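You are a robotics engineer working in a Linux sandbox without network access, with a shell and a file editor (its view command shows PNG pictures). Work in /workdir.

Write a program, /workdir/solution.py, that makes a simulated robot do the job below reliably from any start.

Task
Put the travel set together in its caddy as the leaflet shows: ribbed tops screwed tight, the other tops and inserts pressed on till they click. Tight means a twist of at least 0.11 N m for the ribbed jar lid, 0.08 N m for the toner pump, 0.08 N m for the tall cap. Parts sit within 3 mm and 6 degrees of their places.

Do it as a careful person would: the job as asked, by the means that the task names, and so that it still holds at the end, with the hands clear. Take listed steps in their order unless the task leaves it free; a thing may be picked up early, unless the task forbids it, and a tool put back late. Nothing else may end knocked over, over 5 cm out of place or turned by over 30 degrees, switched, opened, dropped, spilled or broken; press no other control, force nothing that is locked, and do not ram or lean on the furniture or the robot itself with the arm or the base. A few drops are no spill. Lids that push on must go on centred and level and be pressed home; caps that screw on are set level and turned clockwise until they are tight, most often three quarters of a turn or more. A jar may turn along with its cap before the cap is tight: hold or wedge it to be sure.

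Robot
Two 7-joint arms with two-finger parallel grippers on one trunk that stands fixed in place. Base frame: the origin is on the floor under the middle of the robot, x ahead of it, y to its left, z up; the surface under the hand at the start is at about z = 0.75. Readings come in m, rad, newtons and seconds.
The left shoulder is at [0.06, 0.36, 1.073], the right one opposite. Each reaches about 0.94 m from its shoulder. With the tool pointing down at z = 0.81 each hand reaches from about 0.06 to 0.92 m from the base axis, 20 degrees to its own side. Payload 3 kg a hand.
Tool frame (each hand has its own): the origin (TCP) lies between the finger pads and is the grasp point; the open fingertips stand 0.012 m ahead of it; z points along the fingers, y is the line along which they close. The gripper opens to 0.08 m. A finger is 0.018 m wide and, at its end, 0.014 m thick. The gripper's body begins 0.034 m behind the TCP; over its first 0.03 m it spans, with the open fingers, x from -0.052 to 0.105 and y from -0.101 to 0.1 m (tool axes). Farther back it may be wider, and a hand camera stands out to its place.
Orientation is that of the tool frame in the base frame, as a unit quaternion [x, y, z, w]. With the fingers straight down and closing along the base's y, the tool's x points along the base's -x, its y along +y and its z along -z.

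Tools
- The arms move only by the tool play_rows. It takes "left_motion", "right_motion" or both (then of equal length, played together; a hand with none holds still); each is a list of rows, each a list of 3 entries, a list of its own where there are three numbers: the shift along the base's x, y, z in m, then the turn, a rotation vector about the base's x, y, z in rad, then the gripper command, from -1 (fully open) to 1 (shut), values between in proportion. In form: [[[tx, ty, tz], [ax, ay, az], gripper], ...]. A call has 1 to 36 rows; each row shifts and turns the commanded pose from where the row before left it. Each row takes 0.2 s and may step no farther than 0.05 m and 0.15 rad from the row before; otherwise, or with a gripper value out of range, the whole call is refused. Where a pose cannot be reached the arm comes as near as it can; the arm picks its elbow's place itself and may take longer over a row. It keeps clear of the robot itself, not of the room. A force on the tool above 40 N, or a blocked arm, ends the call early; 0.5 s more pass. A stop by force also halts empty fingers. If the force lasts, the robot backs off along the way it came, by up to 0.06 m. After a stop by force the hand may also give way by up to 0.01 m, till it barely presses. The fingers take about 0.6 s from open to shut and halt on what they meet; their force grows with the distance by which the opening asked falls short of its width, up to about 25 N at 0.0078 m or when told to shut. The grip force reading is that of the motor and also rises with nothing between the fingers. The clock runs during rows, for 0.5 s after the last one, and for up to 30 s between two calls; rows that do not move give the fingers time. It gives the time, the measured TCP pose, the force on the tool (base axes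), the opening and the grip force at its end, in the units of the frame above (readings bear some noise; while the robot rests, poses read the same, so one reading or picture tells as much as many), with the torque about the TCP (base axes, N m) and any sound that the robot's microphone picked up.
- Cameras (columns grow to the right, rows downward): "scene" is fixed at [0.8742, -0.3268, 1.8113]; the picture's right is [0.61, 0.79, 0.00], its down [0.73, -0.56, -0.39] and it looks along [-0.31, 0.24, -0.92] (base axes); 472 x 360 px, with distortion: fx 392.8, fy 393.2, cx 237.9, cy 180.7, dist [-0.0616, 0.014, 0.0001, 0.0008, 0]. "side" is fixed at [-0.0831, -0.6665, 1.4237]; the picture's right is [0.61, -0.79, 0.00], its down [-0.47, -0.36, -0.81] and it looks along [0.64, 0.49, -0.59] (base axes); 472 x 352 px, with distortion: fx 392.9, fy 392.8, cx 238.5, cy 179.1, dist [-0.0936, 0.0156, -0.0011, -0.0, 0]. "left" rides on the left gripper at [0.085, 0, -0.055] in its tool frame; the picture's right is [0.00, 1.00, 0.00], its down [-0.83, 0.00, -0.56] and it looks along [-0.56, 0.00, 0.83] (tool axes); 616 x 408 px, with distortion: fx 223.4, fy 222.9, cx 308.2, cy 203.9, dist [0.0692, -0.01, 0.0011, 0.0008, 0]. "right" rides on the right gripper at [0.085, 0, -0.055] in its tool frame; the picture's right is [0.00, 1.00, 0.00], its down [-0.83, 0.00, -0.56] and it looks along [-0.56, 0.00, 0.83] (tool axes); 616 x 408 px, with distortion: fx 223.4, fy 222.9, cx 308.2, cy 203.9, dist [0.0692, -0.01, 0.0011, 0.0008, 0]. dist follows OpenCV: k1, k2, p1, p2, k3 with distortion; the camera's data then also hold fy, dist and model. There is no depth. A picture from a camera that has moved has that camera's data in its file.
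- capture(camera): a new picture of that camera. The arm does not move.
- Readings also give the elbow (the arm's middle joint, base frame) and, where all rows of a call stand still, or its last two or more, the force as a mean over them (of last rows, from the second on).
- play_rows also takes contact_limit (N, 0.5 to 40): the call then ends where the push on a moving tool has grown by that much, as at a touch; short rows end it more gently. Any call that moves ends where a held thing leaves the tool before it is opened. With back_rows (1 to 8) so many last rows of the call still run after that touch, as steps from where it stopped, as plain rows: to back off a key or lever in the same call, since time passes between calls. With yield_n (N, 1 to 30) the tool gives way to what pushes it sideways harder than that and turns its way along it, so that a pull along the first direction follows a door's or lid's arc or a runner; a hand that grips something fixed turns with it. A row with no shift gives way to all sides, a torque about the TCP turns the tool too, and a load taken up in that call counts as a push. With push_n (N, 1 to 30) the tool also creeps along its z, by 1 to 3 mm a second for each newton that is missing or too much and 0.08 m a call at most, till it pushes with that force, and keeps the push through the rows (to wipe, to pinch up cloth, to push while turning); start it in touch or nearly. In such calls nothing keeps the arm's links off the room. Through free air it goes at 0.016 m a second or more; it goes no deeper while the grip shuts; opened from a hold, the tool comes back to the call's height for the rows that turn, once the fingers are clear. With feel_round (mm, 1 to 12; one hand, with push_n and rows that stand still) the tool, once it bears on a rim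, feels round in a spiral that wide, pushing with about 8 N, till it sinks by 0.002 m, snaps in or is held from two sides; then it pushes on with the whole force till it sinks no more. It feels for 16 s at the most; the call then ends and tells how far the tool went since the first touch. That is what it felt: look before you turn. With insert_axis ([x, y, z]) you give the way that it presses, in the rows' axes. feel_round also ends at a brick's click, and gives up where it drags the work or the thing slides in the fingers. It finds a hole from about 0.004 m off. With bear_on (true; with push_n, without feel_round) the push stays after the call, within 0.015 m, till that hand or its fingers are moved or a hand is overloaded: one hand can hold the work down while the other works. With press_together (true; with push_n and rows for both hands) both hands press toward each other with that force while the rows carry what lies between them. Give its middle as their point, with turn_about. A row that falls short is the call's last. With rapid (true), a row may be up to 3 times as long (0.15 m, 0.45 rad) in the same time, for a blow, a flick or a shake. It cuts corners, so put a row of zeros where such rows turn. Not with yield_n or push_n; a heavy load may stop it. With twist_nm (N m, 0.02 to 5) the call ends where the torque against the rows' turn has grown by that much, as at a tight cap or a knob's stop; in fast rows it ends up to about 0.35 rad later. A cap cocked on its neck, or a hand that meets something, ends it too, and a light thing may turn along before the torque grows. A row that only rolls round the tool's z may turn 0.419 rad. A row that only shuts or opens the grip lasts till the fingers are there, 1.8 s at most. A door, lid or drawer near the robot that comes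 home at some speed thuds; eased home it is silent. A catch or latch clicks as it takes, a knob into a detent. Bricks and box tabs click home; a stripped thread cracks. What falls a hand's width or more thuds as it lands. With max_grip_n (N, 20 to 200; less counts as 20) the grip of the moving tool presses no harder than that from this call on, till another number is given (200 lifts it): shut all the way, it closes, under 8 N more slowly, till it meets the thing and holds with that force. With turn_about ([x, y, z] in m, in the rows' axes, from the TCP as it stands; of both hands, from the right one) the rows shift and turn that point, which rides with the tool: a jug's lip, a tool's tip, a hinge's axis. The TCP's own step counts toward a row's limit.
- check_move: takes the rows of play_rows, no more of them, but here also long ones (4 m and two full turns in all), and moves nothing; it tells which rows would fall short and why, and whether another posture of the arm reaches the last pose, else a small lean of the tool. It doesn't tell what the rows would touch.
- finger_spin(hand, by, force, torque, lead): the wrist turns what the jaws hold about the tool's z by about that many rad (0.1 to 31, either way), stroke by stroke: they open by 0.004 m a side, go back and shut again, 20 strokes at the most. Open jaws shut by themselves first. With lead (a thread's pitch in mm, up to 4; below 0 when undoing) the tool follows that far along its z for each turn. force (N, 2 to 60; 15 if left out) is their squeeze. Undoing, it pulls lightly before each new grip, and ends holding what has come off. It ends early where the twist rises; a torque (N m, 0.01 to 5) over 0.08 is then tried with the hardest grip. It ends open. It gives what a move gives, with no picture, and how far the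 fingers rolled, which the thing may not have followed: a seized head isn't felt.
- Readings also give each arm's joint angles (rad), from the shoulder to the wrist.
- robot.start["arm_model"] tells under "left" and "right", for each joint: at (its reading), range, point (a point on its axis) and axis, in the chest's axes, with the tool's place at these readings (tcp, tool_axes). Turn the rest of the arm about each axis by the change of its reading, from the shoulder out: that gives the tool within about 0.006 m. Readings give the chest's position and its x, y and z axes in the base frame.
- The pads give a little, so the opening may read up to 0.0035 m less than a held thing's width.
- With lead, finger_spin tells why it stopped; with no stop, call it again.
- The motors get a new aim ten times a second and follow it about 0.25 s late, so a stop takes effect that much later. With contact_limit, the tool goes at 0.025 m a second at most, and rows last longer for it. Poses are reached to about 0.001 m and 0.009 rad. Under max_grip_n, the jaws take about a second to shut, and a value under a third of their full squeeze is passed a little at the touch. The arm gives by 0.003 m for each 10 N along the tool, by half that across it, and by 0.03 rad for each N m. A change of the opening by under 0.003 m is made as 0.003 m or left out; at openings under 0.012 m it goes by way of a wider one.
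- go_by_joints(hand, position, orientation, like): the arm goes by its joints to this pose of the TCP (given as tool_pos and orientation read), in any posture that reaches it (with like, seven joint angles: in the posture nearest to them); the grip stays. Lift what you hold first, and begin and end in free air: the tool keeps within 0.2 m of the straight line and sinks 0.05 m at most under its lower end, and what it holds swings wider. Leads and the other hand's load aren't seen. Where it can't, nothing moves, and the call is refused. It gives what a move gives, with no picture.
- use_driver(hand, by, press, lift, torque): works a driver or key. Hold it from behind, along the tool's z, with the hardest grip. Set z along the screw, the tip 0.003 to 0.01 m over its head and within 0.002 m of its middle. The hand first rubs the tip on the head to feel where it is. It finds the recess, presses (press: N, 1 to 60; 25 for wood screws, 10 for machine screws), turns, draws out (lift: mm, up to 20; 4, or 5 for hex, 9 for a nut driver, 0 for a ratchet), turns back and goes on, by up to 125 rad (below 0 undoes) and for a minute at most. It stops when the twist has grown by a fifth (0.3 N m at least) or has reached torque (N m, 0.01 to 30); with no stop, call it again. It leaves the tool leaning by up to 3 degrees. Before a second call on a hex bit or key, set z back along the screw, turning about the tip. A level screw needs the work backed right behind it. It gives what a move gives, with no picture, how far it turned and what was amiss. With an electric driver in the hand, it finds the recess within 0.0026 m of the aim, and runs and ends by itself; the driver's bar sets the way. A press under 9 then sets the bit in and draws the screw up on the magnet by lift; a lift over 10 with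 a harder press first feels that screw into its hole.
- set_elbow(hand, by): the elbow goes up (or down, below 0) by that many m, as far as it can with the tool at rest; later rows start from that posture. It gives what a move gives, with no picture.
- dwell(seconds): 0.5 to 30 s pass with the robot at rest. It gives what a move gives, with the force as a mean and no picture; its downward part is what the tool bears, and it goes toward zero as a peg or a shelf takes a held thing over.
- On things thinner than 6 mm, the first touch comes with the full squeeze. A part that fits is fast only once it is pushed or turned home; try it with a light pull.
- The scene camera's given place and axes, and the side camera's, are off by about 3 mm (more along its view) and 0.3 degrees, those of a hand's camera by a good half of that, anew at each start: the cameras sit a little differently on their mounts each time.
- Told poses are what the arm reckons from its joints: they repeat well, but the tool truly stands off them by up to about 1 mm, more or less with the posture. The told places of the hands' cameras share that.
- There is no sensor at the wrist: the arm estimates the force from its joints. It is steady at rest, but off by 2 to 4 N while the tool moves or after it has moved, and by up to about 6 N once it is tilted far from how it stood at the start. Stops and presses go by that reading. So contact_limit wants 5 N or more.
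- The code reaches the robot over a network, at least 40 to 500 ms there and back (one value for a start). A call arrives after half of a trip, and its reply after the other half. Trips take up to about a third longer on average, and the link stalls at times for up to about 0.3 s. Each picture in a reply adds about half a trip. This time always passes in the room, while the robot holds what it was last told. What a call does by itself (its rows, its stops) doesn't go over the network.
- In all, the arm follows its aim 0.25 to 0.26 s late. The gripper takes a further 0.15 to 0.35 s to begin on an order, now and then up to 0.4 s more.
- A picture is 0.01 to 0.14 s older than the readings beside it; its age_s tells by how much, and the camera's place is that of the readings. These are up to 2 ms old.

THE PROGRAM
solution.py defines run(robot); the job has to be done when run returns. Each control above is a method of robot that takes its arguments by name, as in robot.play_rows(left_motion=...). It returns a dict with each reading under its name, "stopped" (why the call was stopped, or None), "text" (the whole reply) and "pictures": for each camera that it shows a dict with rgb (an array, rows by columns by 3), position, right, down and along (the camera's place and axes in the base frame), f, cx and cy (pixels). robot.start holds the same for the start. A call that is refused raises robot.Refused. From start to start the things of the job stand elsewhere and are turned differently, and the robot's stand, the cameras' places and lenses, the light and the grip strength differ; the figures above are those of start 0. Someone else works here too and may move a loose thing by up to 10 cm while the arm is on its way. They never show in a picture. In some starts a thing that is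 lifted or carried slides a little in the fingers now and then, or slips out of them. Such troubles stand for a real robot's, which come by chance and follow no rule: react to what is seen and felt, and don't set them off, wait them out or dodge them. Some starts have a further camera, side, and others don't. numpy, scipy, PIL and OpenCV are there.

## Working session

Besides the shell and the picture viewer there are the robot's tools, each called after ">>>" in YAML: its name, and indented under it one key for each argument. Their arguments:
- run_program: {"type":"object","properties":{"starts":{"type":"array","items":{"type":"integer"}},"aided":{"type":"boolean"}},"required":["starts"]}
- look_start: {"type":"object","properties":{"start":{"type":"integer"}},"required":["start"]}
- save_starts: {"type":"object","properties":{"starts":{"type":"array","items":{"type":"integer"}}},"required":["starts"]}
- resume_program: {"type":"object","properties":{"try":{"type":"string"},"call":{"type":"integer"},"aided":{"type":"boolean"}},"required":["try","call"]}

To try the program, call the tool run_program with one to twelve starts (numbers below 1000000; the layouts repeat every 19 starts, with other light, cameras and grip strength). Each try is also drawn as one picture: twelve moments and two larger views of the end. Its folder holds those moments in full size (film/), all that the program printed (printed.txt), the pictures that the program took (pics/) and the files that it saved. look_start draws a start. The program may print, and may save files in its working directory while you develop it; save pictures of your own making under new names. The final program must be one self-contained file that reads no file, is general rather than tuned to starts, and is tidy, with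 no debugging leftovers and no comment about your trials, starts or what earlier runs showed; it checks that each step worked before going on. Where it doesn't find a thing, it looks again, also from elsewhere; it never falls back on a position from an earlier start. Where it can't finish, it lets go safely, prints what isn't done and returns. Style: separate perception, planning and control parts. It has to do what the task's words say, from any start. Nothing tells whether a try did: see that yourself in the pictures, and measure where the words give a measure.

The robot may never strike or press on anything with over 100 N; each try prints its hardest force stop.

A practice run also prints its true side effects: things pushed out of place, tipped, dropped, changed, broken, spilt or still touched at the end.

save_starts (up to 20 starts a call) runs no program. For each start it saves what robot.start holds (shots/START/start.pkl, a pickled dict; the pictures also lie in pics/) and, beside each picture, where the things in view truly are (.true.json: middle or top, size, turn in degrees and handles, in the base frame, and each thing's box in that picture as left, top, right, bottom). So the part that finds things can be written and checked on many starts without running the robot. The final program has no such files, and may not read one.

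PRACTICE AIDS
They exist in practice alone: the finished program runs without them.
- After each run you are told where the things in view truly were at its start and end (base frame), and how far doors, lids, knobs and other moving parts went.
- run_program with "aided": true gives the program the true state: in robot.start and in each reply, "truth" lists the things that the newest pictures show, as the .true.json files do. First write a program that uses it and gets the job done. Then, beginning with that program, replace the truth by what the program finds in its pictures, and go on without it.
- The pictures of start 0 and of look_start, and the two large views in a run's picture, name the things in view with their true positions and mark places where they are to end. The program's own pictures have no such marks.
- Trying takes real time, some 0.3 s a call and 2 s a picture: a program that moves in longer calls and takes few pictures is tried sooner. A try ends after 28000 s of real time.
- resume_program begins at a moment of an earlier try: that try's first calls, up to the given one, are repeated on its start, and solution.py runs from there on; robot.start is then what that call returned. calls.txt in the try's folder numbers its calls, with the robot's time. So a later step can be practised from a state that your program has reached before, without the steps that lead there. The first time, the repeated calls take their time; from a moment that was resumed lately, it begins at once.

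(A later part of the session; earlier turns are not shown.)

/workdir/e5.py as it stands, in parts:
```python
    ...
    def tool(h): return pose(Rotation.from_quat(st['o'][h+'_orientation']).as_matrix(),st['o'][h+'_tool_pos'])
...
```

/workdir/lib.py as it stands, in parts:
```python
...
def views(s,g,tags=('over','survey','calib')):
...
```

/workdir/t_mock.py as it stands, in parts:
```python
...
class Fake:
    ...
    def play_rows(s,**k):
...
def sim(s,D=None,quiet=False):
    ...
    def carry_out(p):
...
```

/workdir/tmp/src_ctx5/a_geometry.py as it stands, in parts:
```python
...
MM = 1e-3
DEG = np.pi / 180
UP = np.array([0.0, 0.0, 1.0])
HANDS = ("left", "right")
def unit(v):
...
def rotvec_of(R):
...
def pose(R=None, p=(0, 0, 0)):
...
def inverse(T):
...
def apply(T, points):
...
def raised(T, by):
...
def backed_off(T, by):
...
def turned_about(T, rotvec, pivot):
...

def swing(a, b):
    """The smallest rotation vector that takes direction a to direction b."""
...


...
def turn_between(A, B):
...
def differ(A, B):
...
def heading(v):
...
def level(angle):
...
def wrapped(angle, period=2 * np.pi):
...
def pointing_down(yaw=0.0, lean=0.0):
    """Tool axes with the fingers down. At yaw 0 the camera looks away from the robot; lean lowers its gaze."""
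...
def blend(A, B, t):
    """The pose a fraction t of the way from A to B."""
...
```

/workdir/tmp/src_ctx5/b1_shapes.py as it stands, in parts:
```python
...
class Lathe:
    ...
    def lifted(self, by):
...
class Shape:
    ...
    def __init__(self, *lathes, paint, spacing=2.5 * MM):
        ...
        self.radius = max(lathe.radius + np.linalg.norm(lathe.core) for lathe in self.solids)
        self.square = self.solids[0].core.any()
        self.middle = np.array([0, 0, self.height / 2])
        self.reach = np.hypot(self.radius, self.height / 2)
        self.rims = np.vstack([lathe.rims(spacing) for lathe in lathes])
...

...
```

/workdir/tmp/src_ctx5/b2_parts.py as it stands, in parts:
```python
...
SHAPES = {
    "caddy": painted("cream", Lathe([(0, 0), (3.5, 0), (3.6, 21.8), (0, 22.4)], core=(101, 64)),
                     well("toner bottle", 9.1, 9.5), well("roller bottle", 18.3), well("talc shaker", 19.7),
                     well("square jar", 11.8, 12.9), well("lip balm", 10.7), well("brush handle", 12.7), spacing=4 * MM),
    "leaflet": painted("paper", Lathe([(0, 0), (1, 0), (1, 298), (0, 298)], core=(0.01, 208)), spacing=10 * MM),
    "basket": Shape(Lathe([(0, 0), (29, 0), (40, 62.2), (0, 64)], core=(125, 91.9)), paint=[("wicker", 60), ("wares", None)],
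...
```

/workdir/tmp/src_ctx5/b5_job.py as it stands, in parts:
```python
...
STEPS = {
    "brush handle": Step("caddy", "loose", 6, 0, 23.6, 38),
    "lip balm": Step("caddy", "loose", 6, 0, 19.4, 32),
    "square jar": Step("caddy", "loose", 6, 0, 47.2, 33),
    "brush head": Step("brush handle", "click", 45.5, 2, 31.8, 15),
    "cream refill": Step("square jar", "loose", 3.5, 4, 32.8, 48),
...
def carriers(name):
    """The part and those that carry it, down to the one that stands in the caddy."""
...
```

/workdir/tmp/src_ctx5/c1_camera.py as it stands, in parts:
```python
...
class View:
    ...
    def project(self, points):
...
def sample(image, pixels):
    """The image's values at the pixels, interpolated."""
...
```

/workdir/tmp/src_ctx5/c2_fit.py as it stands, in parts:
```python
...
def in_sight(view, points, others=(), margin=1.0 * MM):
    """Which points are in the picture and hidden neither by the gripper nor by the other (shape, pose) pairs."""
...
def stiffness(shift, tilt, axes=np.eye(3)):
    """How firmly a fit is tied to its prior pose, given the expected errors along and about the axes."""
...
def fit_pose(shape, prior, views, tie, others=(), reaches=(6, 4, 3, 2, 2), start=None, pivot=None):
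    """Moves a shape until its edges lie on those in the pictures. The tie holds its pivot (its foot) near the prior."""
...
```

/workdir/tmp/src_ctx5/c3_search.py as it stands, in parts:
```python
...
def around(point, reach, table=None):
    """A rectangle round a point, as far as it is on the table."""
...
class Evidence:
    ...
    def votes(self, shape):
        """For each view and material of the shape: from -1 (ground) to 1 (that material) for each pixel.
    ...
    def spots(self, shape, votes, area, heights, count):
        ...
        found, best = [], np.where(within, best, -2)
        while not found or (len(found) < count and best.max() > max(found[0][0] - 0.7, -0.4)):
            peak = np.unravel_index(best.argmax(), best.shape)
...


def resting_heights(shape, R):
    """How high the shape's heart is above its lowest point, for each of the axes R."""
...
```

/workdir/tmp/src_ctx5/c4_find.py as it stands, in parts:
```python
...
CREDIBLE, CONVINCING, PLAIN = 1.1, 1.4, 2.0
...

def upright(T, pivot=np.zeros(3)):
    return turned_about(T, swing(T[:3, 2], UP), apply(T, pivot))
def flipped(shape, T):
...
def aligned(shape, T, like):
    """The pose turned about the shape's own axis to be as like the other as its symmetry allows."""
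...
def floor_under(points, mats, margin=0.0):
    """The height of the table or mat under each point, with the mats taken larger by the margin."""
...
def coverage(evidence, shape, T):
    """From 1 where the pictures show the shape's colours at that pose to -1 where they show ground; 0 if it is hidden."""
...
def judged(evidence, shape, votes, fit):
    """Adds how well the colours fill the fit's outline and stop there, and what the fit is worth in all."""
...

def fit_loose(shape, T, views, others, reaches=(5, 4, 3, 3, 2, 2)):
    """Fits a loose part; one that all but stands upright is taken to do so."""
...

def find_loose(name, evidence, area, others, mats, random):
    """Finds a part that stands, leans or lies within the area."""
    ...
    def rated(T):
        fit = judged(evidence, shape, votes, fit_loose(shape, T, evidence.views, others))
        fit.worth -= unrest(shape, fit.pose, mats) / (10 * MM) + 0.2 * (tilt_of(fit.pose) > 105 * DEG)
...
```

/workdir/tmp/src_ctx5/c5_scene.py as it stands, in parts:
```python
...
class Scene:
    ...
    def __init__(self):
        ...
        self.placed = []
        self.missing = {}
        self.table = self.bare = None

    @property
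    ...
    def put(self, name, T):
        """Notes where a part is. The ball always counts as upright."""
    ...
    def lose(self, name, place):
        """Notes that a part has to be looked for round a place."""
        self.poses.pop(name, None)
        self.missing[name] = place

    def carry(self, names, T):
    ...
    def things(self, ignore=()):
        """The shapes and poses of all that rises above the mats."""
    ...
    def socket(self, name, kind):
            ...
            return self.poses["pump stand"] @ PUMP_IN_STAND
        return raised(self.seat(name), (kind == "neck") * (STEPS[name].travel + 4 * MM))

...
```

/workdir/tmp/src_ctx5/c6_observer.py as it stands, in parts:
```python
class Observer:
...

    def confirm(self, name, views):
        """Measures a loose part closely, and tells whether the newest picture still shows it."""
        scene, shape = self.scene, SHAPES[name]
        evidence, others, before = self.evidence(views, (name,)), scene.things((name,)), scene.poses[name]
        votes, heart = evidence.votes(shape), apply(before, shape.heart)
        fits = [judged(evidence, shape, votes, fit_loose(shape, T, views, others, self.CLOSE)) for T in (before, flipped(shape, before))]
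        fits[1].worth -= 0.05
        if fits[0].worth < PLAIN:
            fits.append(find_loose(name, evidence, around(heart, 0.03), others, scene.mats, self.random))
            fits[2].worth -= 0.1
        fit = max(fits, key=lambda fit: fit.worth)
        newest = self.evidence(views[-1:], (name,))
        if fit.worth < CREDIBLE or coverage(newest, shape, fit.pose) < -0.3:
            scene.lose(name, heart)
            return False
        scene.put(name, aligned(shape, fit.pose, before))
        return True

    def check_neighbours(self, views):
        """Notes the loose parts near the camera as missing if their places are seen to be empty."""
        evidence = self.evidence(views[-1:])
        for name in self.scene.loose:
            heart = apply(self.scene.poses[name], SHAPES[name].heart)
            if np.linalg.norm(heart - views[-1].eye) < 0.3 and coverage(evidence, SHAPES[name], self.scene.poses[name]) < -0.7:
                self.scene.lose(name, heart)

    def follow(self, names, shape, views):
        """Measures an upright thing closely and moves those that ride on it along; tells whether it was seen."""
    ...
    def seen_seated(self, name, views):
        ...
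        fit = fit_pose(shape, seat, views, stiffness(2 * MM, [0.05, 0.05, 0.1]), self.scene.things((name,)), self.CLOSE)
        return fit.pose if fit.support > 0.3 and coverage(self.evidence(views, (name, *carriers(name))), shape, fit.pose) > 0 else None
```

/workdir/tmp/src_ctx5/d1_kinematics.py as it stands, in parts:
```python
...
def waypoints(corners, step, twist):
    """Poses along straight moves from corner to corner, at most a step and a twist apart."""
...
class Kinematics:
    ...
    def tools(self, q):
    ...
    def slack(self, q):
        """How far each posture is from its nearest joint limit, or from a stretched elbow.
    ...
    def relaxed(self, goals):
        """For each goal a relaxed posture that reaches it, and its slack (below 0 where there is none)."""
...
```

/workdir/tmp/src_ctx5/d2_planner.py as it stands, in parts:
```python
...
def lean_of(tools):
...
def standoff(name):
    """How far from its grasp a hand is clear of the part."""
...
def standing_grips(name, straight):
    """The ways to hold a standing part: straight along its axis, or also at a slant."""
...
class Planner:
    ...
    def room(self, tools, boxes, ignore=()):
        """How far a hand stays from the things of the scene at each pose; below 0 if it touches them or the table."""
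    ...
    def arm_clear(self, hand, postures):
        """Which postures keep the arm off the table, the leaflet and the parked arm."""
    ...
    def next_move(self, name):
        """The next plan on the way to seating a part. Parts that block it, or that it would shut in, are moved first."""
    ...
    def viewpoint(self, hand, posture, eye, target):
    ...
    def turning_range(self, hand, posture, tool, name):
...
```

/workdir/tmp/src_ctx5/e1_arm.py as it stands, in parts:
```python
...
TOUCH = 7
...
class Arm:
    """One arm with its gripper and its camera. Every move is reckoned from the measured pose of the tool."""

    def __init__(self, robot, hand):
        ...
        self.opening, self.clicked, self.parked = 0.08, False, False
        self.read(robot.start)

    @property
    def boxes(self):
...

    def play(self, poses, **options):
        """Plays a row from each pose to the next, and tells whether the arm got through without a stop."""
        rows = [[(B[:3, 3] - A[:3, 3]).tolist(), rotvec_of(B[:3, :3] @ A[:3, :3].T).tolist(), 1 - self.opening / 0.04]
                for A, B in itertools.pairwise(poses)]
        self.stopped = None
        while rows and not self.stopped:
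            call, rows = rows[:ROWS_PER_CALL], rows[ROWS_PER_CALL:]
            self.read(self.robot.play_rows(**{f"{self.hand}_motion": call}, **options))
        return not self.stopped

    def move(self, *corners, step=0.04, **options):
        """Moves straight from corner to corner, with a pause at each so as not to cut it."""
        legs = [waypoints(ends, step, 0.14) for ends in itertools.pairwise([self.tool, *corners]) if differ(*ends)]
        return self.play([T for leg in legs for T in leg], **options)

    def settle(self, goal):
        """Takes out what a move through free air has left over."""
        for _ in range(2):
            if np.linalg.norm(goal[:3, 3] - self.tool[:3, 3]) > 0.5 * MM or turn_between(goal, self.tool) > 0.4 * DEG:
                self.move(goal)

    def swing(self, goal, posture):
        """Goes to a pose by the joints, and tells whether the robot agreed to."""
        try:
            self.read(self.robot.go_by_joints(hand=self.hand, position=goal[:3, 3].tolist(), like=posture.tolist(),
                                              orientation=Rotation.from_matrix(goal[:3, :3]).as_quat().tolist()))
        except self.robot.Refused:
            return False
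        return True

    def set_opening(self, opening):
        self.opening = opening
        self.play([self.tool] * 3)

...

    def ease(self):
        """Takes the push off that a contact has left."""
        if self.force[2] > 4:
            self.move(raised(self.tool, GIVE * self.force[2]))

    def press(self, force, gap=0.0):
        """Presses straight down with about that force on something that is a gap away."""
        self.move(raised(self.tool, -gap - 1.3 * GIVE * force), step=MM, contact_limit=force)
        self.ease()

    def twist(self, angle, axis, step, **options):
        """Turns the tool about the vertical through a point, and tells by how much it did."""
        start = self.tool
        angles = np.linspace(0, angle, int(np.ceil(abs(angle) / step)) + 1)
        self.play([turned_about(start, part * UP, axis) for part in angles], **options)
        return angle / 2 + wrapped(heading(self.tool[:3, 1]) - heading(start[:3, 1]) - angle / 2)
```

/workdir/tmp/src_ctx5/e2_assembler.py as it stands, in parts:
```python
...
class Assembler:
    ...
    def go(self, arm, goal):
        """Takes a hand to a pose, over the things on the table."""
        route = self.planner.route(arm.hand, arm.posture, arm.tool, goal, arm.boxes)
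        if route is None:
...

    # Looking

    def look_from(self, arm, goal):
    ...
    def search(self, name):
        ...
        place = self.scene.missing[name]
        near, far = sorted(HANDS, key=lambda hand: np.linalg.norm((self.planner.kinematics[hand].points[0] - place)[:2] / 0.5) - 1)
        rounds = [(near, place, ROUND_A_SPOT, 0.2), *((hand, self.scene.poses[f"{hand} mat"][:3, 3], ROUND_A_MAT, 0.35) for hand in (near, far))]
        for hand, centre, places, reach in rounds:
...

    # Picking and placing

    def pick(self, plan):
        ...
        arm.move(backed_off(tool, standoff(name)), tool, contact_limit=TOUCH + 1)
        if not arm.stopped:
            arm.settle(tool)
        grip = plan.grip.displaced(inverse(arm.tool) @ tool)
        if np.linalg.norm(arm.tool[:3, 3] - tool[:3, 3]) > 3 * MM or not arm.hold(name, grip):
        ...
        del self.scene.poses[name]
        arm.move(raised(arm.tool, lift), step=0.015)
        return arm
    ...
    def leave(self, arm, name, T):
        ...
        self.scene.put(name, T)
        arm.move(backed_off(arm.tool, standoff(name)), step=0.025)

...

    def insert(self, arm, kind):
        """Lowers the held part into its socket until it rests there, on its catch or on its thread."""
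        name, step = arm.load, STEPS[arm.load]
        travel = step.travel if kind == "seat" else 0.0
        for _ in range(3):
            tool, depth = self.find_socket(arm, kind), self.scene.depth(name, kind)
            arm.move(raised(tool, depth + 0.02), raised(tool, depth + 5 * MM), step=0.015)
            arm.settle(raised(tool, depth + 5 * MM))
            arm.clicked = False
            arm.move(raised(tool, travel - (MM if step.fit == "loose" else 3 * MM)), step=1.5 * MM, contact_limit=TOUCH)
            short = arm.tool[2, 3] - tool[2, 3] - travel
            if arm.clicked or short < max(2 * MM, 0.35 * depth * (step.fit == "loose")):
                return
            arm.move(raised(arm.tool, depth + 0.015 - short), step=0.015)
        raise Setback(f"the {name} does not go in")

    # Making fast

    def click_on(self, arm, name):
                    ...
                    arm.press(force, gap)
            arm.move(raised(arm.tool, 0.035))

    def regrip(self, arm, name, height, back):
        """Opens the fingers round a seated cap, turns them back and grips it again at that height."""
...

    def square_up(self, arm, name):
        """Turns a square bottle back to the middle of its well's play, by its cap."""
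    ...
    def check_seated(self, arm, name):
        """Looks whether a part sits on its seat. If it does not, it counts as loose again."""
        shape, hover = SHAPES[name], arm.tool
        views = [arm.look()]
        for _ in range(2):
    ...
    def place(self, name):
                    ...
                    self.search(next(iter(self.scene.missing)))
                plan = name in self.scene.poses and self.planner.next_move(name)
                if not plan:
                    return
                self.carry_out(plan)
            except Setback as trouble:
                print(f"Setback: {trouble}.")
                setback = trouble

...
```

View /workdir/tmp/a.png

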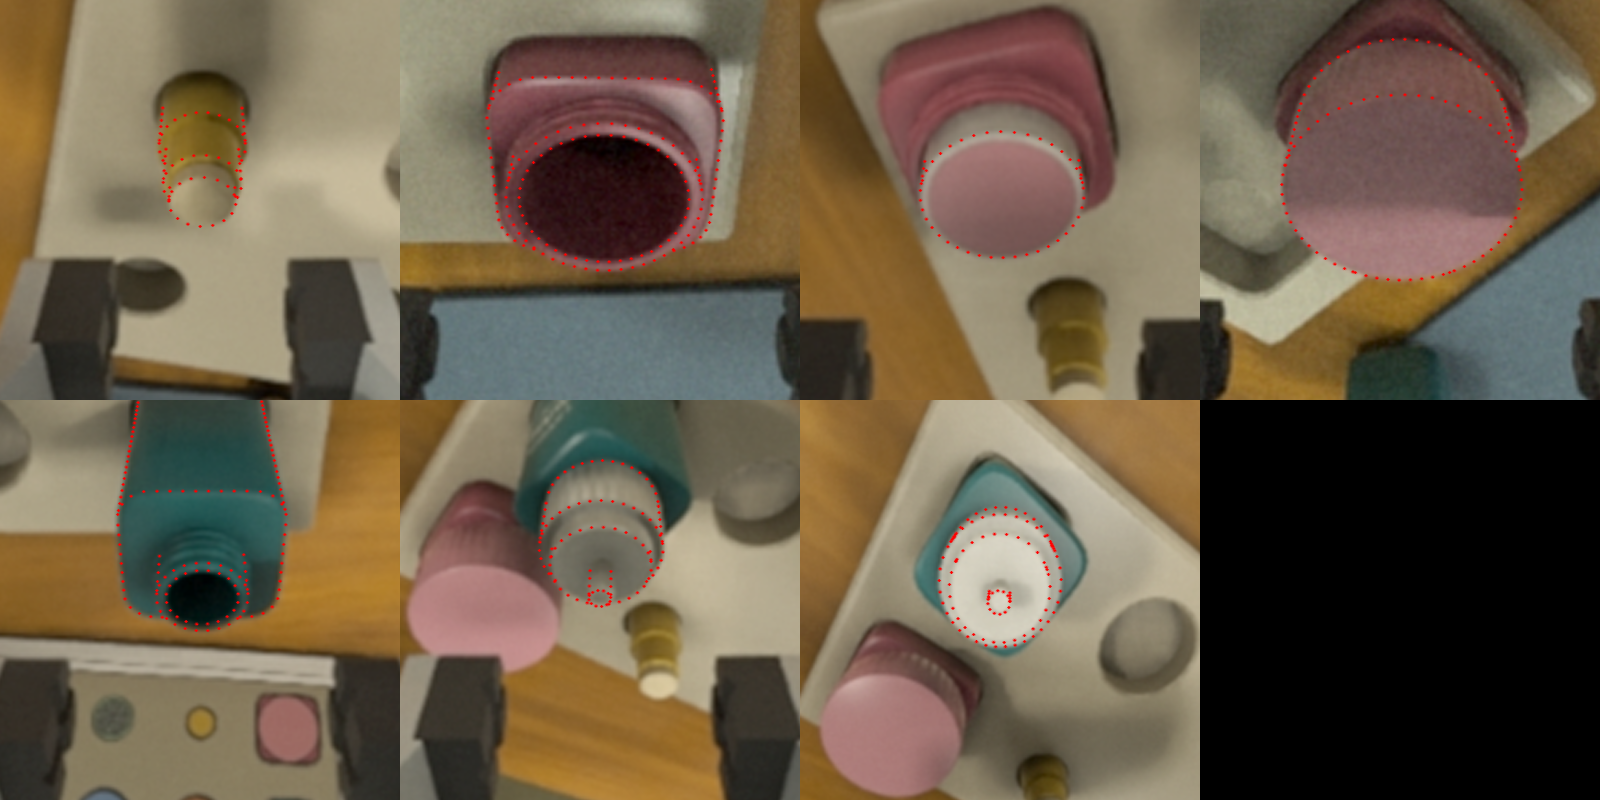

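```bash
cd /workdir && cat > ed.py <<'EOF'
import glob
def sub(prefix, old, new, count=1):
    f=glob.glob(f'/workdir/src/{prefix}*.py')[0]; s=open(f).read()
    assert s.count(old)>=1, (prefix, old[:60], 'not found')
    assert count!=1 or s.count(old)==1, (prefix, old[:60], s.count(old))
    open(f,'w').write(s.replace(old,new))
def between(prefix, first, nxt, new):
    """replaces from the text first up to (not including) the text nxt"""
    f=glob.glob(f'/workdir/src/{prefix}*.py')[0]; s=open(f).read()
    i=s.index(first); j=s.index(nxt,i+len(first)) if nxt else len(s)
    open(f,'w').write(s[:i]+new+s[j:])
EOF
cat > t.py <<'EOF'
from ed import *
sub('b1','''        self.square = self.solids[0].core.any()
''','''        self.square = self.solids[0].core.any()
        self.bore = self.solids[0].profile[1, 0] * (self.solids[0].profile[0, 1] > 0)
''')
between('c4','def fit_loose(','def find_loose(','''def settled(shape, T, mats):
    """The nearest pose in which a shape stands or lies flat; if that is about on the table or a mat, then right on it."""
    up, heart = T[2, :3], apply(T, shape.heart)
    side = level(heading(up) - shape.square * wrapped(heading(up), np.pi / 2))
    T = turned_about(T, swing(T[:3, :3] @ max(UP, -UP, side, key=lambda way: way @ up), UP), heart)
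    rise = floor_under(heart, mats) + resting_heights(shape, T[None, :3, :3])[0] - heart[2]
    return raised(T, rise * (abs(rise) < 5 * MM))


def fit_loose(shape, T, views, others, mats, reaches=(5, 4, 3, 3, 2, 2)):
    """Fits a loose part. One that all but stands or lies flat is taken to do so, unless a mat's edge may tilt it."""
    fit = fit_pose(shape, T, views, stiffness(4 * MM, 0.2), others, reaches, pivot=shape.heart)
    flat = settled(shape, fit.pose, mats)
    if turn_between(flat, fit.pose) < 14 * DEG:
        tie, cloud = stiffness([3 * MM, 3 * MM, 0.5 * MM], [0.002, 0.002, 0.1]), apply(flat, shape.sparse_cloud)
        flat_fit = fit_pose(shape, flat, views, tie, others, (3, 2, 2), pivot=shape.heart)
        even = floor_under(cloud, mats, 2 * MM).max() == floor_under(cloud, mats, -2 * MM).min()
        if flat_fit.support > fit.support - (0.12 if even or turn_between(flat, fit.pose) < 5 * DEG else 0.02):
            return flat_fit
    return fit


def openness(shape, T, views, others, end):
    """How open a cap looks at its foot (0) or its top (1): above 0 if open, below if shut, 0 if out of sight.

    A bore is darker than its rim and than the wall. The open end of a clear cap lets more of the table shine through."""
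    ring, found = np.array([level(angle * DEG) for angle in range(0, 360, 30)]), []
    for view in views:
        sight = unit(apply(inverse(T), view.eye) - shape.middle)
        disc = np.vstack([0.25 * ring, 0.55 * ring]) * shape.bore + end * shape.height * UP
        rim = ring * (shape.bore + shape.radius) / 2 + end * shape.height * UP
        wall = [shape.radius * level(heading(sight) + aside) + height * shape.height * UP
                for aside in np.linspace(-0.6, 0.6, 7) for height in (0.35, 0.5, 0.65)]
        if (2 * end - 1) * sight[2] > 0.35 and in_sight(view, apply(T, np.vstack([disc, wall])), others).mean() > 0.9:
            disc, rim, wall = (np.median(sample(view.tones, view.project(apply(T, points))), 0) for points in (disc, rim, wall))
            clear = shape.paint[0][0] == "haze"
            found.append((wall - disc) @ [0, 3, 1] - 0.2 if clear else (rim + 0.5 * wall - 1.5 * disc)[2] - 0.55)
    return float(np.mean(found)) if found else 0.0


''')
sub('c4','fit_loose(shape, T, evidence.views, others))','fit_loose(shape, T, evidence.views, others, mats))')
between('c6','    def confirm(','    def check_neighbours(','''    def confirm(self, name, views):
        """Measures a loose part closely, and tells whether the newest picture still shows it."""
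        scene, shape = self.scene, SHAPES[name]
        evidence, others, before = self.evidence(views, (name,)), scene.things((name,)), scene.poses[name]
        heart = apply(before, shape.heart)
        fit = judged(evidence, shape, evidence.votes(shape), fit_loose(shape, before, views, others, scene.mats, self.CLOSE))
        if fit.worth < PLAIN:
            afresh = find_loose(name, evidence, around(heart, 0.03), others, scene.mats, self.random)
            fit = afresh if afresh.worth > fit.worth + 0.15 else fit
        if fit.worth < CREDIBLE or coverage(self.evidence(views[-1:], (name,)), shape, fit.pose) < -0.3:
            scene.lose(name, heart)
            return False
        reversed_cap = shape.bore and fit.pose[:3, 2] @ before[:3, 2] < -0.7
        scene.put(name, aligned(shape, flipped(shape, fit.pose) if reversed_cap else fit.pose, before))
        if shape.bore and not lies(fit.pose):
            self.orient(name, views)
        return True

    def orient(self, name, views):
        """Turns the pose of a cap end for end if its top looks more open than its foot."""
        shape, T = SHAPES[name], self.scene.poses[name]
        foot, top = (openness(shape, T, views, self.scene.things((name,)), end) for end in (0, 1))
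        self.scene.put(name, flipped(shape, T) if top > foot else T)
        self.scene.oriented.add(name)

''')
sub('c4','''def upright(T''','''def lies(T):
    return abs(T[2, 2]) < 0.7


def upright(T''')
sub('c5','''        self.missing = {}
''','''        self.missing = {}
        self.oriented = set()
''')
sub('c5','''        self.poses.pop(name, None)
''','''        self.poses.pop(name, None)
        self.oriented.discard(name)
''')
sub('c5','''(kind == "neck") * (STEPS[name].travel + 4 * MM))''','''(kind == "neck") * STEPS[name].travel)''')
sub('c6','''        return fit.pose if fit.support > 0.3 and coverage(self.evidence(views, (name, *carriers(name))), shape, fit.pose) > 0 else None''',
'''        colours = coverage(self.evidence(views, carriers(name)), shape, fit.pose)
        return fit.pose if fit.support + 0.3 * colours > 0.4 else None''')
# arm
sub('e1','''Every move is reckoned from the measured pose of the tool."""''','''Moves are reckoned from its aim, the pose that it was last told."""''')
sub('e1','''        self.read(robot.start)
''','''        self.read(robot.start)
        self.aim = self.tool
''')
between('e1','    def play(','    def swing(','''    def play(self, poses, **options):
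        """Plays a row from each pose to the next, and tells whether the arm got through without a stop."""
        rows = [[(B[:3, 3] - A[:3, 3]).tolist(), rotvec_of(B[:3, :3] @ A[:3, :3].T).tolist(), 1 - self.opening / 0.04]
                for A, B in itertools.pairwise(poses)]
        self.stopped = None
        try:
            while rows and not self.stopped:
                call, rows = rows[:ROWS_PER_CALL], rows[ROWS_PER_CALL:]
                self.read(self.robot.play_rows(**{f"{self.hand}_motion": call}, **options))
        finally:
            self.aim = self.aim_after(poses, options.get("push_n"))
        return not self.stopped

    def aim_after(self, poses, push):
        """A stop leaves the aim where the tool is, and a push below that. In free air it is drawn toward the readings,
        which scatter about it."""
        goal, gap = poses[-1], poses[-1][:3, 3] - self.tool[:3, 3]
        if self.stopped or np.linalg.norm(gap) > 12 * MM or turn_between(goal, self.tool) > 3 * DEG:
            return self.tool
        if push:
            return raised(goal, -gap[2] - GIVE * push)
        free = self.force[2] < 4 and differ(poses[0], goal)
        return blend(goal, self.tool, free * (0.3 if np.linalg.norm(gap) < 2 * MM else 0.7))

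    def move(self, *corners, step=0.04, **options):
        """Moves straight from corner to corner, with a pause at each so as not to cut it."""
        legs = [waypoints(ends, step, 0.14) for ends in itertools.pairwise([self.aim, *corners]) if differ(*ends)]
        return self.play([T for leg in legs for T in leg] or [self.aim], **options)

''')
sub('e1','''        except self.robot.Refused:
            return False
        return True''','''        except self.robot.Refused:
            return False
        self.aim = self.tool
        return True''')
sub('e1','self.play([self.tool] * 3)','self.play([self.aim] * 3)')
between('e1','    def ease(',None,'''    def ease(self):
        """Takes the push off that a contact has left."""
        rise = max(self.tool[2, 3] - self.aim[2, 3], GIVE * self.force[2] * (self.force[2] > 4))
        if rise > MM:
            self.move(raised(self.aim, rise))

    def press(self, force, gap=0.0):
        """Presses straight down with about that force on something that is a gap away."""
        self.move(raised(self.aim, -gap - 1.3 * GIVE * force), step=MM, contact_limit=force)
        self.ease()

    def twist(self, angle, axis, step, **options):
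        """Turns the tool about the vertical through a point, and tells by how much it did."""
        start = self.aim
        angles = np.linspace(0, angle, int(np.ceil(abs(angle) / step)) + 1)
        self.play([turned_about(start, part * UP, axis) for part in angles], **options)
        return angle / 2 + wrapped(heading(self.aim[:3, 1]) - heading(start[:3, 1]) - angle / 2)
''')
EOF
python t.py; cat t_mock.py; cat mock_all.sh
```

```text
"""Control flow and routes against a kinematic mock of the robot; perception is replaced by the stored survey."""
from lib import *
use('a_','b1','b2','b3','b4','b5','c1','c2','c3','c4','c5','c6','d1','d2','e1','e2')
import types
class Refused(Exception): pass
class Fake:
    Refused=Refused
    def __init__(s,start):
        s.start=start; s.K={h:Kinematics(start['arm_model'][h],pose(np.array(start['chest axes']).T,start['chest position'])) for h in HANDS}
        s.q={h:np.array(start[h+'_joint angles']) for h in HANDS}; s.w={h:0.08 for h in HANDS}; s.held={h:0 for h in HANDS}; s.t=0; s.pics=0; s.jumps=0; s.turned=0; s.bad=[]
        s.start={**start,**s.reply()}
    def reply(s,**k):
        o=dict(stopped=None,time_s=s.t)
        for h in HANDS:
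            T=s.K[h].tools(s.q[h])[0]; o.update({h+'_tool_pos':T[:3,3],h+'_orientation':Rotation.from_matrix(T[:3,:3]).as_quat(),h+'_joint angles':s.q[h],h+'_wrist_force':[0,0,0],h+'_width':s.w[h],h+'_torque':[0,0,0],h+'_grasp_force':25})
        return {**o,**k}
    def play_rows(s,**k):
        h='left' if 'left_motion' in k else 'right'; rows=k[h+'_motion']; assert 1<=len(rows)<=36; T=s.K[h].tools(s.q[h])[0]; extra={}; s.t+=0.8
        for d,w,g in rows:
            assert np.linalg.norm(d)<=0.05 and np.linalg.norm(w)<=0.15 and -1<=g<=1,(d,w,g)
            T=pose(turn(w)@T[:3,:3],T[:3,3]+d); (q,),(ok,)=s.K[h].solve(T,s.q[h],False,8); s.q[h]=q; s.t+=max(0.2,np.linalg.norm(d)/0.025*('contact_limit' in k))
            if not ok: s.bad.append('unreach %s %s %s %s'%(h,T[:3,3].round(2),q.round(2),[x for x in k if 'motion' not in x]))
            if g<1: s.held[h]=0
            s.w[h]=max(0.04*(1-g),s.held[h])
            if 'twist_nm' in k:
                s.turned-=w[2]
                if s.turned>2*np.pi*STEPS[s.job.arms[h].load].turns: extra['stopped']='twist'; break
        if k.get('contact_limit',0)>10: extra['heard']='snap'; s.turned=0
        if k.get('contact_limit',0)==TOUCH: s.turned=0
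        return s.reply(**extra)
    def go_by_joints(s,hand,position,orientation,like):
        (q,),(ok,)=s.K[hand].solve(pose(Rotation.from_quat(orientation).as_matrix(),position),np.array(like),False,20)
        if not ok: raise Refused()
        s.t+=0.8+2*np.abs(q-s.q[hand]).max(); s.q[hand]=q; s.jumps+=1; return s.reply()
def sim(s,D=None,quiet=False):
    D=D or {n:v[0] for n,v in pickle.load(open(f'tmp/det{s}.pkl','rb')).items()}; R=Fake(pickle.load(open(f'shots/{s%19}/start.pkl','rb'))); J=R.job=Assembler(R); S=J.scene; out=[]; t0=time.time()
    def look(a): R.pics+=1; R.t+=0.5; return types.SimpleNamespace(eye=apply(a.tool,CAMERA_MOUNT[:3,3]))
    hold=Arm.hold
    def held(a,name,grip): R.held[a.hand]=grip.width; return hold(a,name,grip)
    for a in J.arms.values(): a.look=types.MethodType(look,a); a.calibrate=lambda v:None; a.hold=types.MethodType(held,a)
    def fixtures(v): S.poses.update({n:D[n] for n in FIXTURES}); S.table,S.bare=pickle.load(open(f'tmp/bare{s}.pkl','rb')); return True
    def parts(names,views,c,r):
        if len(views)<6: out.append('%d views'%len(views))
        for n in names: S.put(n,D[n])
    O=J.observer; O.find_fixtures=fixtures; O.find_parts=parts; O.confirm=O.follow_socket=lambda *a:True; O.check_neighbours=lambda *a:None; O.grip_seen=lambda n,held,v:held; O.seen_seated=lambda n,v:S.seat(n)
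    carry=J.carry_out
    def carry_out(p):
        a=tilt_of(S.poses[p.name]); start=S.poses[p.name][:3,3]; room=J.planner.room(p.tool[None],hull(p.grip.width+FINGER_PLAY,standoff(p.name)),(p.name,))[0]; t=R.t; carry(p)
        if p.goals.kind!='seat': out.append('%s:%s %.0f>%.0f%s w%.0f %.0fcm'%(p.name,p.hand[0],a/DEG,tilt_of(S.poses[p.name])/DEG,p.goals.kind[0],p.grip.width*1000,100*np.linalg.norm(S.poses[p.name][:3,3]-start)))
        if room<2*MM: out.append('tight %s %.1f'%(p.name,room*1000))
        if R.t-t>90: out.append('slow %s %.0f'%(p.name,R.t-t))
    J.carry_out=carry_out; globals()['print']=lambda *a,**k: out.append(' '.join(map(str,a)).upper())
    try: J.work(); [J.park(a) for a in J.arms.values()]
    except Setback as x: out.append('STOP %s'%x)
    finally: del globals()['print']
    left=[n for n in STEPS if n not in S.placed]
    print(s,'cpu %.0f t %.0f pics %d jumps %d'%(time.time()-t0,R.t,R.pics,R.jumps),'LEFT %s'%left if left else '',R.bad[:1] or '',' | '.join(out),flush=True)
if __name__=='__main__':
    for s in (list(map(int,sys.argv[1:])) or STARTS): sim(s)
export OMP_NUM_THREADS=1 OPENBLAS_NUM_THREADS=1
(python t_mock.py 0 2 3 4 5 7 9 10 11 12 > tmp/o1 2>&1 &  python t_mock.py 13 14 15 16 17 18 20 25 27 > tmp/o2 2>&1; wait); cat tmp/o1 tmp/o2 | cut -c1-520
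```

```bash
cd /workdir && cat > t.py <<'EOF'
from ed import *
sub('e2','''        route = self.planner.route(arm.hand, arm.posture, arm.tool, goal, arm.boxes)''','''        route = self.planner.route(arm.hand, arm.posture, arm.aim, goal, arm.boxes)''')
sub('e2','''    # Looking
''','''    def nearest_first(self, place):
        return sorted(HANDS, key=lambda hand: np.linalg.norm(self.planner.kinematics[hand].points[0] - place))

    # Looking
''')
sub('e2','''        near, far = sorted(HANDS, key=lambda hand: np.linalg.norm((self.planner.kinematics[hand].points[0] - place)[:2] / 0.5) - 1)
''','''        near, far = self.nearest_first(place)
''')
sub('e2','''    # Picking and placing
''','''    def look_into(self, name):
        """Looks at a lying cap from both ends to see which of them is open."""
        T = self.scene.poses[name]
        heart, axis = apply(T, SHAPES[name].heart), level(heading(T[:3, 2]))
        arm, views = self.use(self.nearest_first(heart)[0]), []
        for way in (-1, 1):
            goal = self.planner.viewpoint(arm.hand, arm.posture, heart + way * 0.11 * axis + 0.14 * UP, heart)
            if goal is not None:
                views.append(self.look_from(arm, goal))
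        if views and self.observer.confirm(name, views):
            self.observer.orient(name, views)

    # Picking and placing
''')
sub('e2','''        if not arm.stopped:
            arm.settle(tool)
''','')
sub('e2','''        arm.move(raised(arm.tool, lift), step=0.015)''','''        arm.move(raised(arm.aim, lift), step=0.015)''')
sub('e2','''arm.move(backed_off(arm.tool, standoff(name)), step=0.025)''','''arm.move(backed_off(arm.aim, standoff(name)), step=0.025)''')
between('e2','    def insert(','    # Making fast','''    def insert(self, arm, kind):
        """Lowers the held part into its socket until it rests there, on its catch or on its thread."""
        name, step = arm.load, STEPS[arm.load]
        travel, drops_in = (step.travel, step.fit == "loose") if kind == "seat" else (8 * MM, True)
        for _ in range(3):
            tool, depth = self.find_socket(arm, kind), self.scene.depth(name, kind)
            arm.move(raised(tool, depth + 0.02), raised(tool, depth + 5 * MM), step=0.015)
            arm.clicked = False
            arm.move(raised(tool, travel - (MM if drops_in else 3 * MM)), step=(2.5 if depth > 0.03 else 1.5) * MM, contact_limit=TOUCH)
            short = arm.tool[2, 3] - tool[2, 3] - travel
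            if arm.clicked or short < max(2 * MM, 0.35 * (depth - travel) * drops_in):
                return
            arm.move(raised(arm.aim, depth + 0.015 - short), step=0.015)
        raise Setback(f"the {name} does not go in")

''')
sub('e2','''            arm.move(raised(arm.tool, 0.035))''','''            arm.move(raised(arm.aim, 0.035))''')
between('e2','    def regrip(','    def square_up(','''    def regrip(self, arm, name, foot, back):
        """Opens the fingers round a seated cap whose foot is at that place, turns them back and grips it again."""
        arm.ease()
        arm.let_go()
        turned = arm.twist(back, foot, 0.14)
        arm.move(pose(pointing_down(heading(-arm.aim[:3, 0])), foot + STEPS[name].hold * UP))
        if not arm.hold(name, standing_grips(name, True)[0]):
            raise Setback(f"the fingers lost the {name}")
        return turned

    def screw_on(self, arm, name):
        """Turns a cap clockwise, stroke by stroke, while pushing it down, until it stops twice running.

        The push keeps the caddy from turning along, and a round bottle until its thread is at its end."""
        step, seat = STEPS[name], self.scene.seat(name)
        thread, firm = 2 * np.pi * step.turns, 10 if SHAPES[step.onto].square else 16
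        ahead, behind = self.planner.turning_range(arm.hand, arm.posture, arm.tool, name)
        turned, stops = 0.0, 0
        while stops < 2 and turned < thread + 110 * DEG:
            running = thread - 40 * DEG - turned
            if ahead < 15 * DEG:
                foot = seat[:3, 3] + step.travel * max(1 - turned / thread, 0) * UP
                back = self.regrip(arm, name, foot, min(behind, max(running, 0) + 160 * DEG))
                ahead, behind = ahead + back, behind - back
            if running > 10 * DEG and not stops:
                done = -arm.twist(-min(ahead, running), seat[:3, 3], 0.14, push_n=5, twist_nm=0.2)
            else:
                done = -arm.twist(-min(ahead, 75 * DEG), seat[:3, 3], 0.07, push_n=firm, twist_nm=0.2)
            stops = (stops * (done < 25 * DEG) + 1) if arm.stopped else 0
            turned, ahead, behind = turned + done, ahead - done, behind + done
        self.leave(arm, name, seat)

''')
sub('e2','''        shape, hover = SHAPES[name], arm.tool
''','''        shape, hover = SHAPES[name], arm.aim
''')
sub('e2','''                plan = name in self.scene.poses and self.planner.next_move(name)
                if not plan:
                    return
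                self.carry_out(plan)''','''                plan = name in self.scene.poses and self.planner.next_move(name)
                if not plan:
                    return
                if SHAPES[plan.name].bore and lies(self.scene.poses[plan.name]) and plan.name not in self.scene.oriented:
                    self.look_into(plan.name)
                else:
                    self.carry_out(plan)''')
EOF
python t.py; sed -i "s/O.check_neighbours=lambda \*a:None;/O.check_neighbours=lambda *a:None; O.orient=lambda n,v:S.oriented.add(n);/" t_mock.py; time bash mock_all.sh
```

```text
0 cpu 18 t 808 pics 108 jumps 7   balm cap:l 87>0f w20 5cm | toner pump:r 90>0s w27 16cm
2 cpu 10 t 738 pics 103 jumps 3   toner pump:r 89>0s w27 6cm
3 cpu 22 t 859 pics 111 jumps 12   toner pump:r 90>0s w27 3cm | narrow cover:l 91>90f w26 14cm | narrow cover:r 90>0f w26 10cm
4 cpu 87 t 84 pics 17 jumps 2 LEFT ['brush handle', 'lip balm', 'square jar', 'brush head', 'cream refill', 'wide cover', 'balm cap', 'jar lid', 'talc shaker', 'roller bottle', 'toner bottle', 'sifter', 'ball holder', 'toner pump', 'talc cap', 'roller ball', 'pump button', 'tall cap', 'narrow cover']  brush handle:r 91>90f w54 9cm | SETBACK: THERE IS NO WAY FOR THE RIGHT HAND. | SETBACK: THERE IS NO WAY FOR THE RIGHT HAND. | SETBACK: THERE IS NO WAY FOR THE RIGHT HAND. | SETBACK: THERE IS NO WAY FOR THE RIGHT HAND.
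5 cpu 87 t 901 pics 117 jumps 12  ['unreach left [0.68 0.21 0.9 ] [ 0.38  0.41 -0.11  2.08 -1.46  0.5   2.08] []'] wide cover:r 63>90f w32 16cm | wide cover:r 90>0f w32 6cm | balm cap:l 0>0f w20 9cm | toner pump:l 87>90f w3 23cm | toner pump:l 90>0s w27 16cm
7 cpu 18 t 884 pics 109 jumps 7   slow jar lid 110 | toner pump:l 89>90f w3 31cm | toner pump:r 90>0s w27 21cm | talc cap:r 0>0f w37 9cm
9 cpu 35 t 899 pics 115 jumps 7   roller bottle:l 89>90f w34 11cm | roller bottle:r 90>0f w34 3cm | sifter:r 0>0f w32 7cm | toner pump:l 89>90f w27 24cm | toner pump:l 90>0s w27 23cm
10 cpu 9 t 779 pics 106 jumps 5   toner pump:l 90>90f w27 6cm | toner pump:r 90>0s w27 12cm
11 cpu 37 t 853 pics 111 jumps 4   brush handle:r 50>0f w23 34cm | balm cap:l 87>0f w20 7cm | toner pump:l 90>0s w27 5cm
12 cpu 13 t 851 pics 112 jumps 5  ["unreach left [0.68 0.41 0.86] [ 0.22  0.48 -0.32  2.11 -1.42  0.32  2.08] ['contact_limit']"] tight balm cap 0.5 | roller bottle:l 68>0f w34 15cm | tight roller bottle 0.7 | toner pump:l 84>90f w27 16cm | toner pump:l 90>90f w27 5cm | toner pump:l 90>0s w27 22cm
13 cpu 84 t 92 pics 17 jumps 2 LEFT ['brush handle', 'lip balm', 'square jar', 'brush head', 'cream refill', 'wide cover', 'balm cap', 'jar lid', 'talc shaker', 'roller bottle', 'toner bottle', 'sifter', 'ball holder', 'toner pump', 'talc cap', 'roller ball', 'pump button', 'tall cap', 'narrow cover']  brush handle:r 90>90f w54 34cm | SETBACK: THERE IS NO WAY FOR THE RIGHT HAND. | SETBACK: THERE IS NO WAY FOR THE RIGHT HAND. | SETBACK: THERE IS NO WAY FOR THE RIGHT HAND. | SETBACK: THERE IS NO WAY FOR THE RIGHT HAN
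14 cpu 16 t 814 pics 109 jumps 5   roller ball:r 0>0f w20 23cm | tight roller ball 0.1 | ball holder:l 15>0f w26 4cm | toner pump:l 88>0s w27 26cm
15 cpu 24 t 838 pics 112 jumps 8   tight square jar 0.4 | toner pump:l 103>90f w27 14cm | toner pump:l 90>0n w27 39cm | pump button:l 0>0f w18 12cm | narrow cover:l 15>0f w26 16cm
16 cpu 29 t 821 pics 108 jumps 4   balm cap:l 85>0f w20 5cm | toner pump:l 89>0s w27 13cm
17 cpu 23 t 880 pics 114 jumps 6   lip balm:r 90>90f w19 56cm | lip balm:r 90>0f w19 2cm | balm cap:l 87>0f w20 20cm | toner pump:r 89>0s w27 7cm
18 cpu 9 t 776 pics 103 jumps 3   toner pump:l 94>0s w27 5cm
20 cpu 10 t 792 pics 106 jumps 3   toner pump:l 89>90f w3 14cm | toner pump:l 90>0s w27 19cm
25 cpu 48 t 859 pics 114 jumps 5   toner bottle:l 0>0f w35 23cm | tight square jar 1.7 | talc shaker:r 58>0f w38 36cm | toner pump:l 90>0s w27 5cm | narrow cover:l 89>0f w26 15cm
27 cpu 25 t 882 pics 111 jumps 12   tight square jar 1.8 | toner pump:l 88>90f w27 25cm | toner pump:r 90>0s w27 21cm | narrow cover:l 89>0f w26 5cm
real	5m37.471s
user	9m57.245s
sys	0m0.566s
```

```bash
cd /workdir && cat > t.py <<'EOF'
from t_mock import *
import t_mock
s=int(sys.argv[1])
class Stop(Exception): pass
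go=Assembler.go
def g(self,arm,goal):
    try: go(self,arm,goal)
    except Setback as x:
        P=self.planner; K=P.kinematics[arm.hand]; pr=lambda *a: sys.stdout.write(' '.join(map(str,a))+'\n')
        pr(x,'from',arm.aim[:3,3],'yaw %.0f lean %.0f'%(heading(-arm.aim[:3,0])/DEG,lean_of(arm.aim)/DEG),arm.aim[:3,2],'q',arm.posture,'slack',K.slack(arm.posture),'to',goal[:3,3],'yaw %.0f lean %.0f'%(heading(-goal[:3,0])/DEG,lean_of(goal)/DEG),goal[:3,2],K.relaxed(goal))
        pr('low',K.low,'high',K.high)
        w=K.relaxed(goal)[0][0]
        for h in np.arange(0.94,1.15,0.05):
            a,b=P.lifted(arm.hand,arm.aim,h),P.lifted(arm.hand,goal,h); up,down=K.follow(arm.posture,[arm.aim,a]),K.follow(w,[goal,b])
            pr(h,a[:3,3],b[:3,3],up is not None and up[-1],down is not None and down[-1])
            if up is not None and down is not None:
                Q=np.linspace(up[-1],down[-1],30); T=np.array([raised(T,-0.02) for T in K.tools(Q)]); pr('  room',P.room(T,arm.boxes).min(),P.arm_clear(arm.hand,Q).all(),T[:,2,3].min())
        raise Stop
Assembler.go=g
try: sim(s)
except Stop: pass
EOF
export OMP_NUM_THREADS=1; python t.py 4 & python t.py 13 > tmp/o2; wait; cat tmp/o2
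```

```text
there is no way for the right hand from [ 0.48 -0.05  0.79] yaw 140 lean 50 [ 0.59 -0.49 -0.64] q [ 0.96  0.54 -0.12  2.21 -1.23  0.88 -0.53] slack 1.1862465954729866 to [0.48 0.05 0.82] yaw -0 lean 40 [ 0.64  0.   -0.77] (array([[ 0.75,  0.5 ,  0.06,  2.14, -1.61,  0.51,  2.08]]), array([-1.]))
low [-2.86 -1.73 -2.86  0.1  -2.86 -0.58 -3.65] high [2.86 1.73 2.86 3.04 2.86 3.12 2.08]
0.94 [ 0.48 -0.05  0.94] [0.48 0.05 0.94] [ 0.96  0.17 -0.1   2.3  -1.08  1.02 -0.81] False
0.99 [ 0.48 -0.05  0.99] [0.48 0.05 0.99] [ 0.97  0.07 -0.09  2.3  -1.03  1.09 -0.91] False
1.04 [ 0.48 -0.05  1.04] [0.48 0.05 1.04] [ 0.97 -0.01 -0.09  2.27 -0.99  1.16 -1.  ] False
1.09 [ 0.48 -0.05  1.09] [0.48 0.05 1.09] [ 0.98 -0.08 -0.08  2.23 -0.95  1.23 -1.09] False
1.1400000000000001 [ 0.48 -0.05  1.14] [0.48 0.05 1.14] [ 0.98 -0.13 -0.07  2.17 -0.92  1.31 -1.18] False
there is no way for the right hand from [ 0.43 -0.56  0.79] yaw -20 lean 50 [-0.72  0.26 -0.64] q [-0.44  0.63 -0.02  1.99 -0.07  1.39 -0.06] slack 1.101783758553055 to [ 0.35 -0.63  0.82] yaw -120 lean 40 [-0.32 -0.56 -0.77] (array([[ 0.04,  0.24, -0.6 ,  2.61, -1.09,  0.63,  2.08]]), array([-1.]))
low [-2.86 -1.73 -2.86  0.1  -2.86 -0.58 -3.65] high [2.86 1.73 2.86 3.04 2.86 3.12 2.08]
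0.94 [ 0.43 -0.56  0.94] [ 0.35 -0.63  0.94] [-0.43  0.33 -0.02  2.   -0.07  1.68 -0.08] False
0.99 [ 0.43 -0.56  0.99] [ 0.35 -0.63  0.99] [-0.43  0.26 -0.02  1.97 -0.07  1.79 -0.08] False
1.04 [ 0.43 -0.56  1.04] [ 0.35 -0.63  1.04] [-0.43  0.2  -0.02  1.91 -0.08  1.9  -0.09] False
1.09 [ 0.43 -0.56  1.09] [ 0.35 -0.63  1.09] [-0.43  0.16 -0.02  1.84 -0.08  2.02 -0.1 ] False
1.1400000000000001 [ 0.43 -0.56  1.14] [ 0.35 -0.63  1.14] [-0.43  0.13 -0.02  1.74 -0.08  2.14 -0.11] False
```

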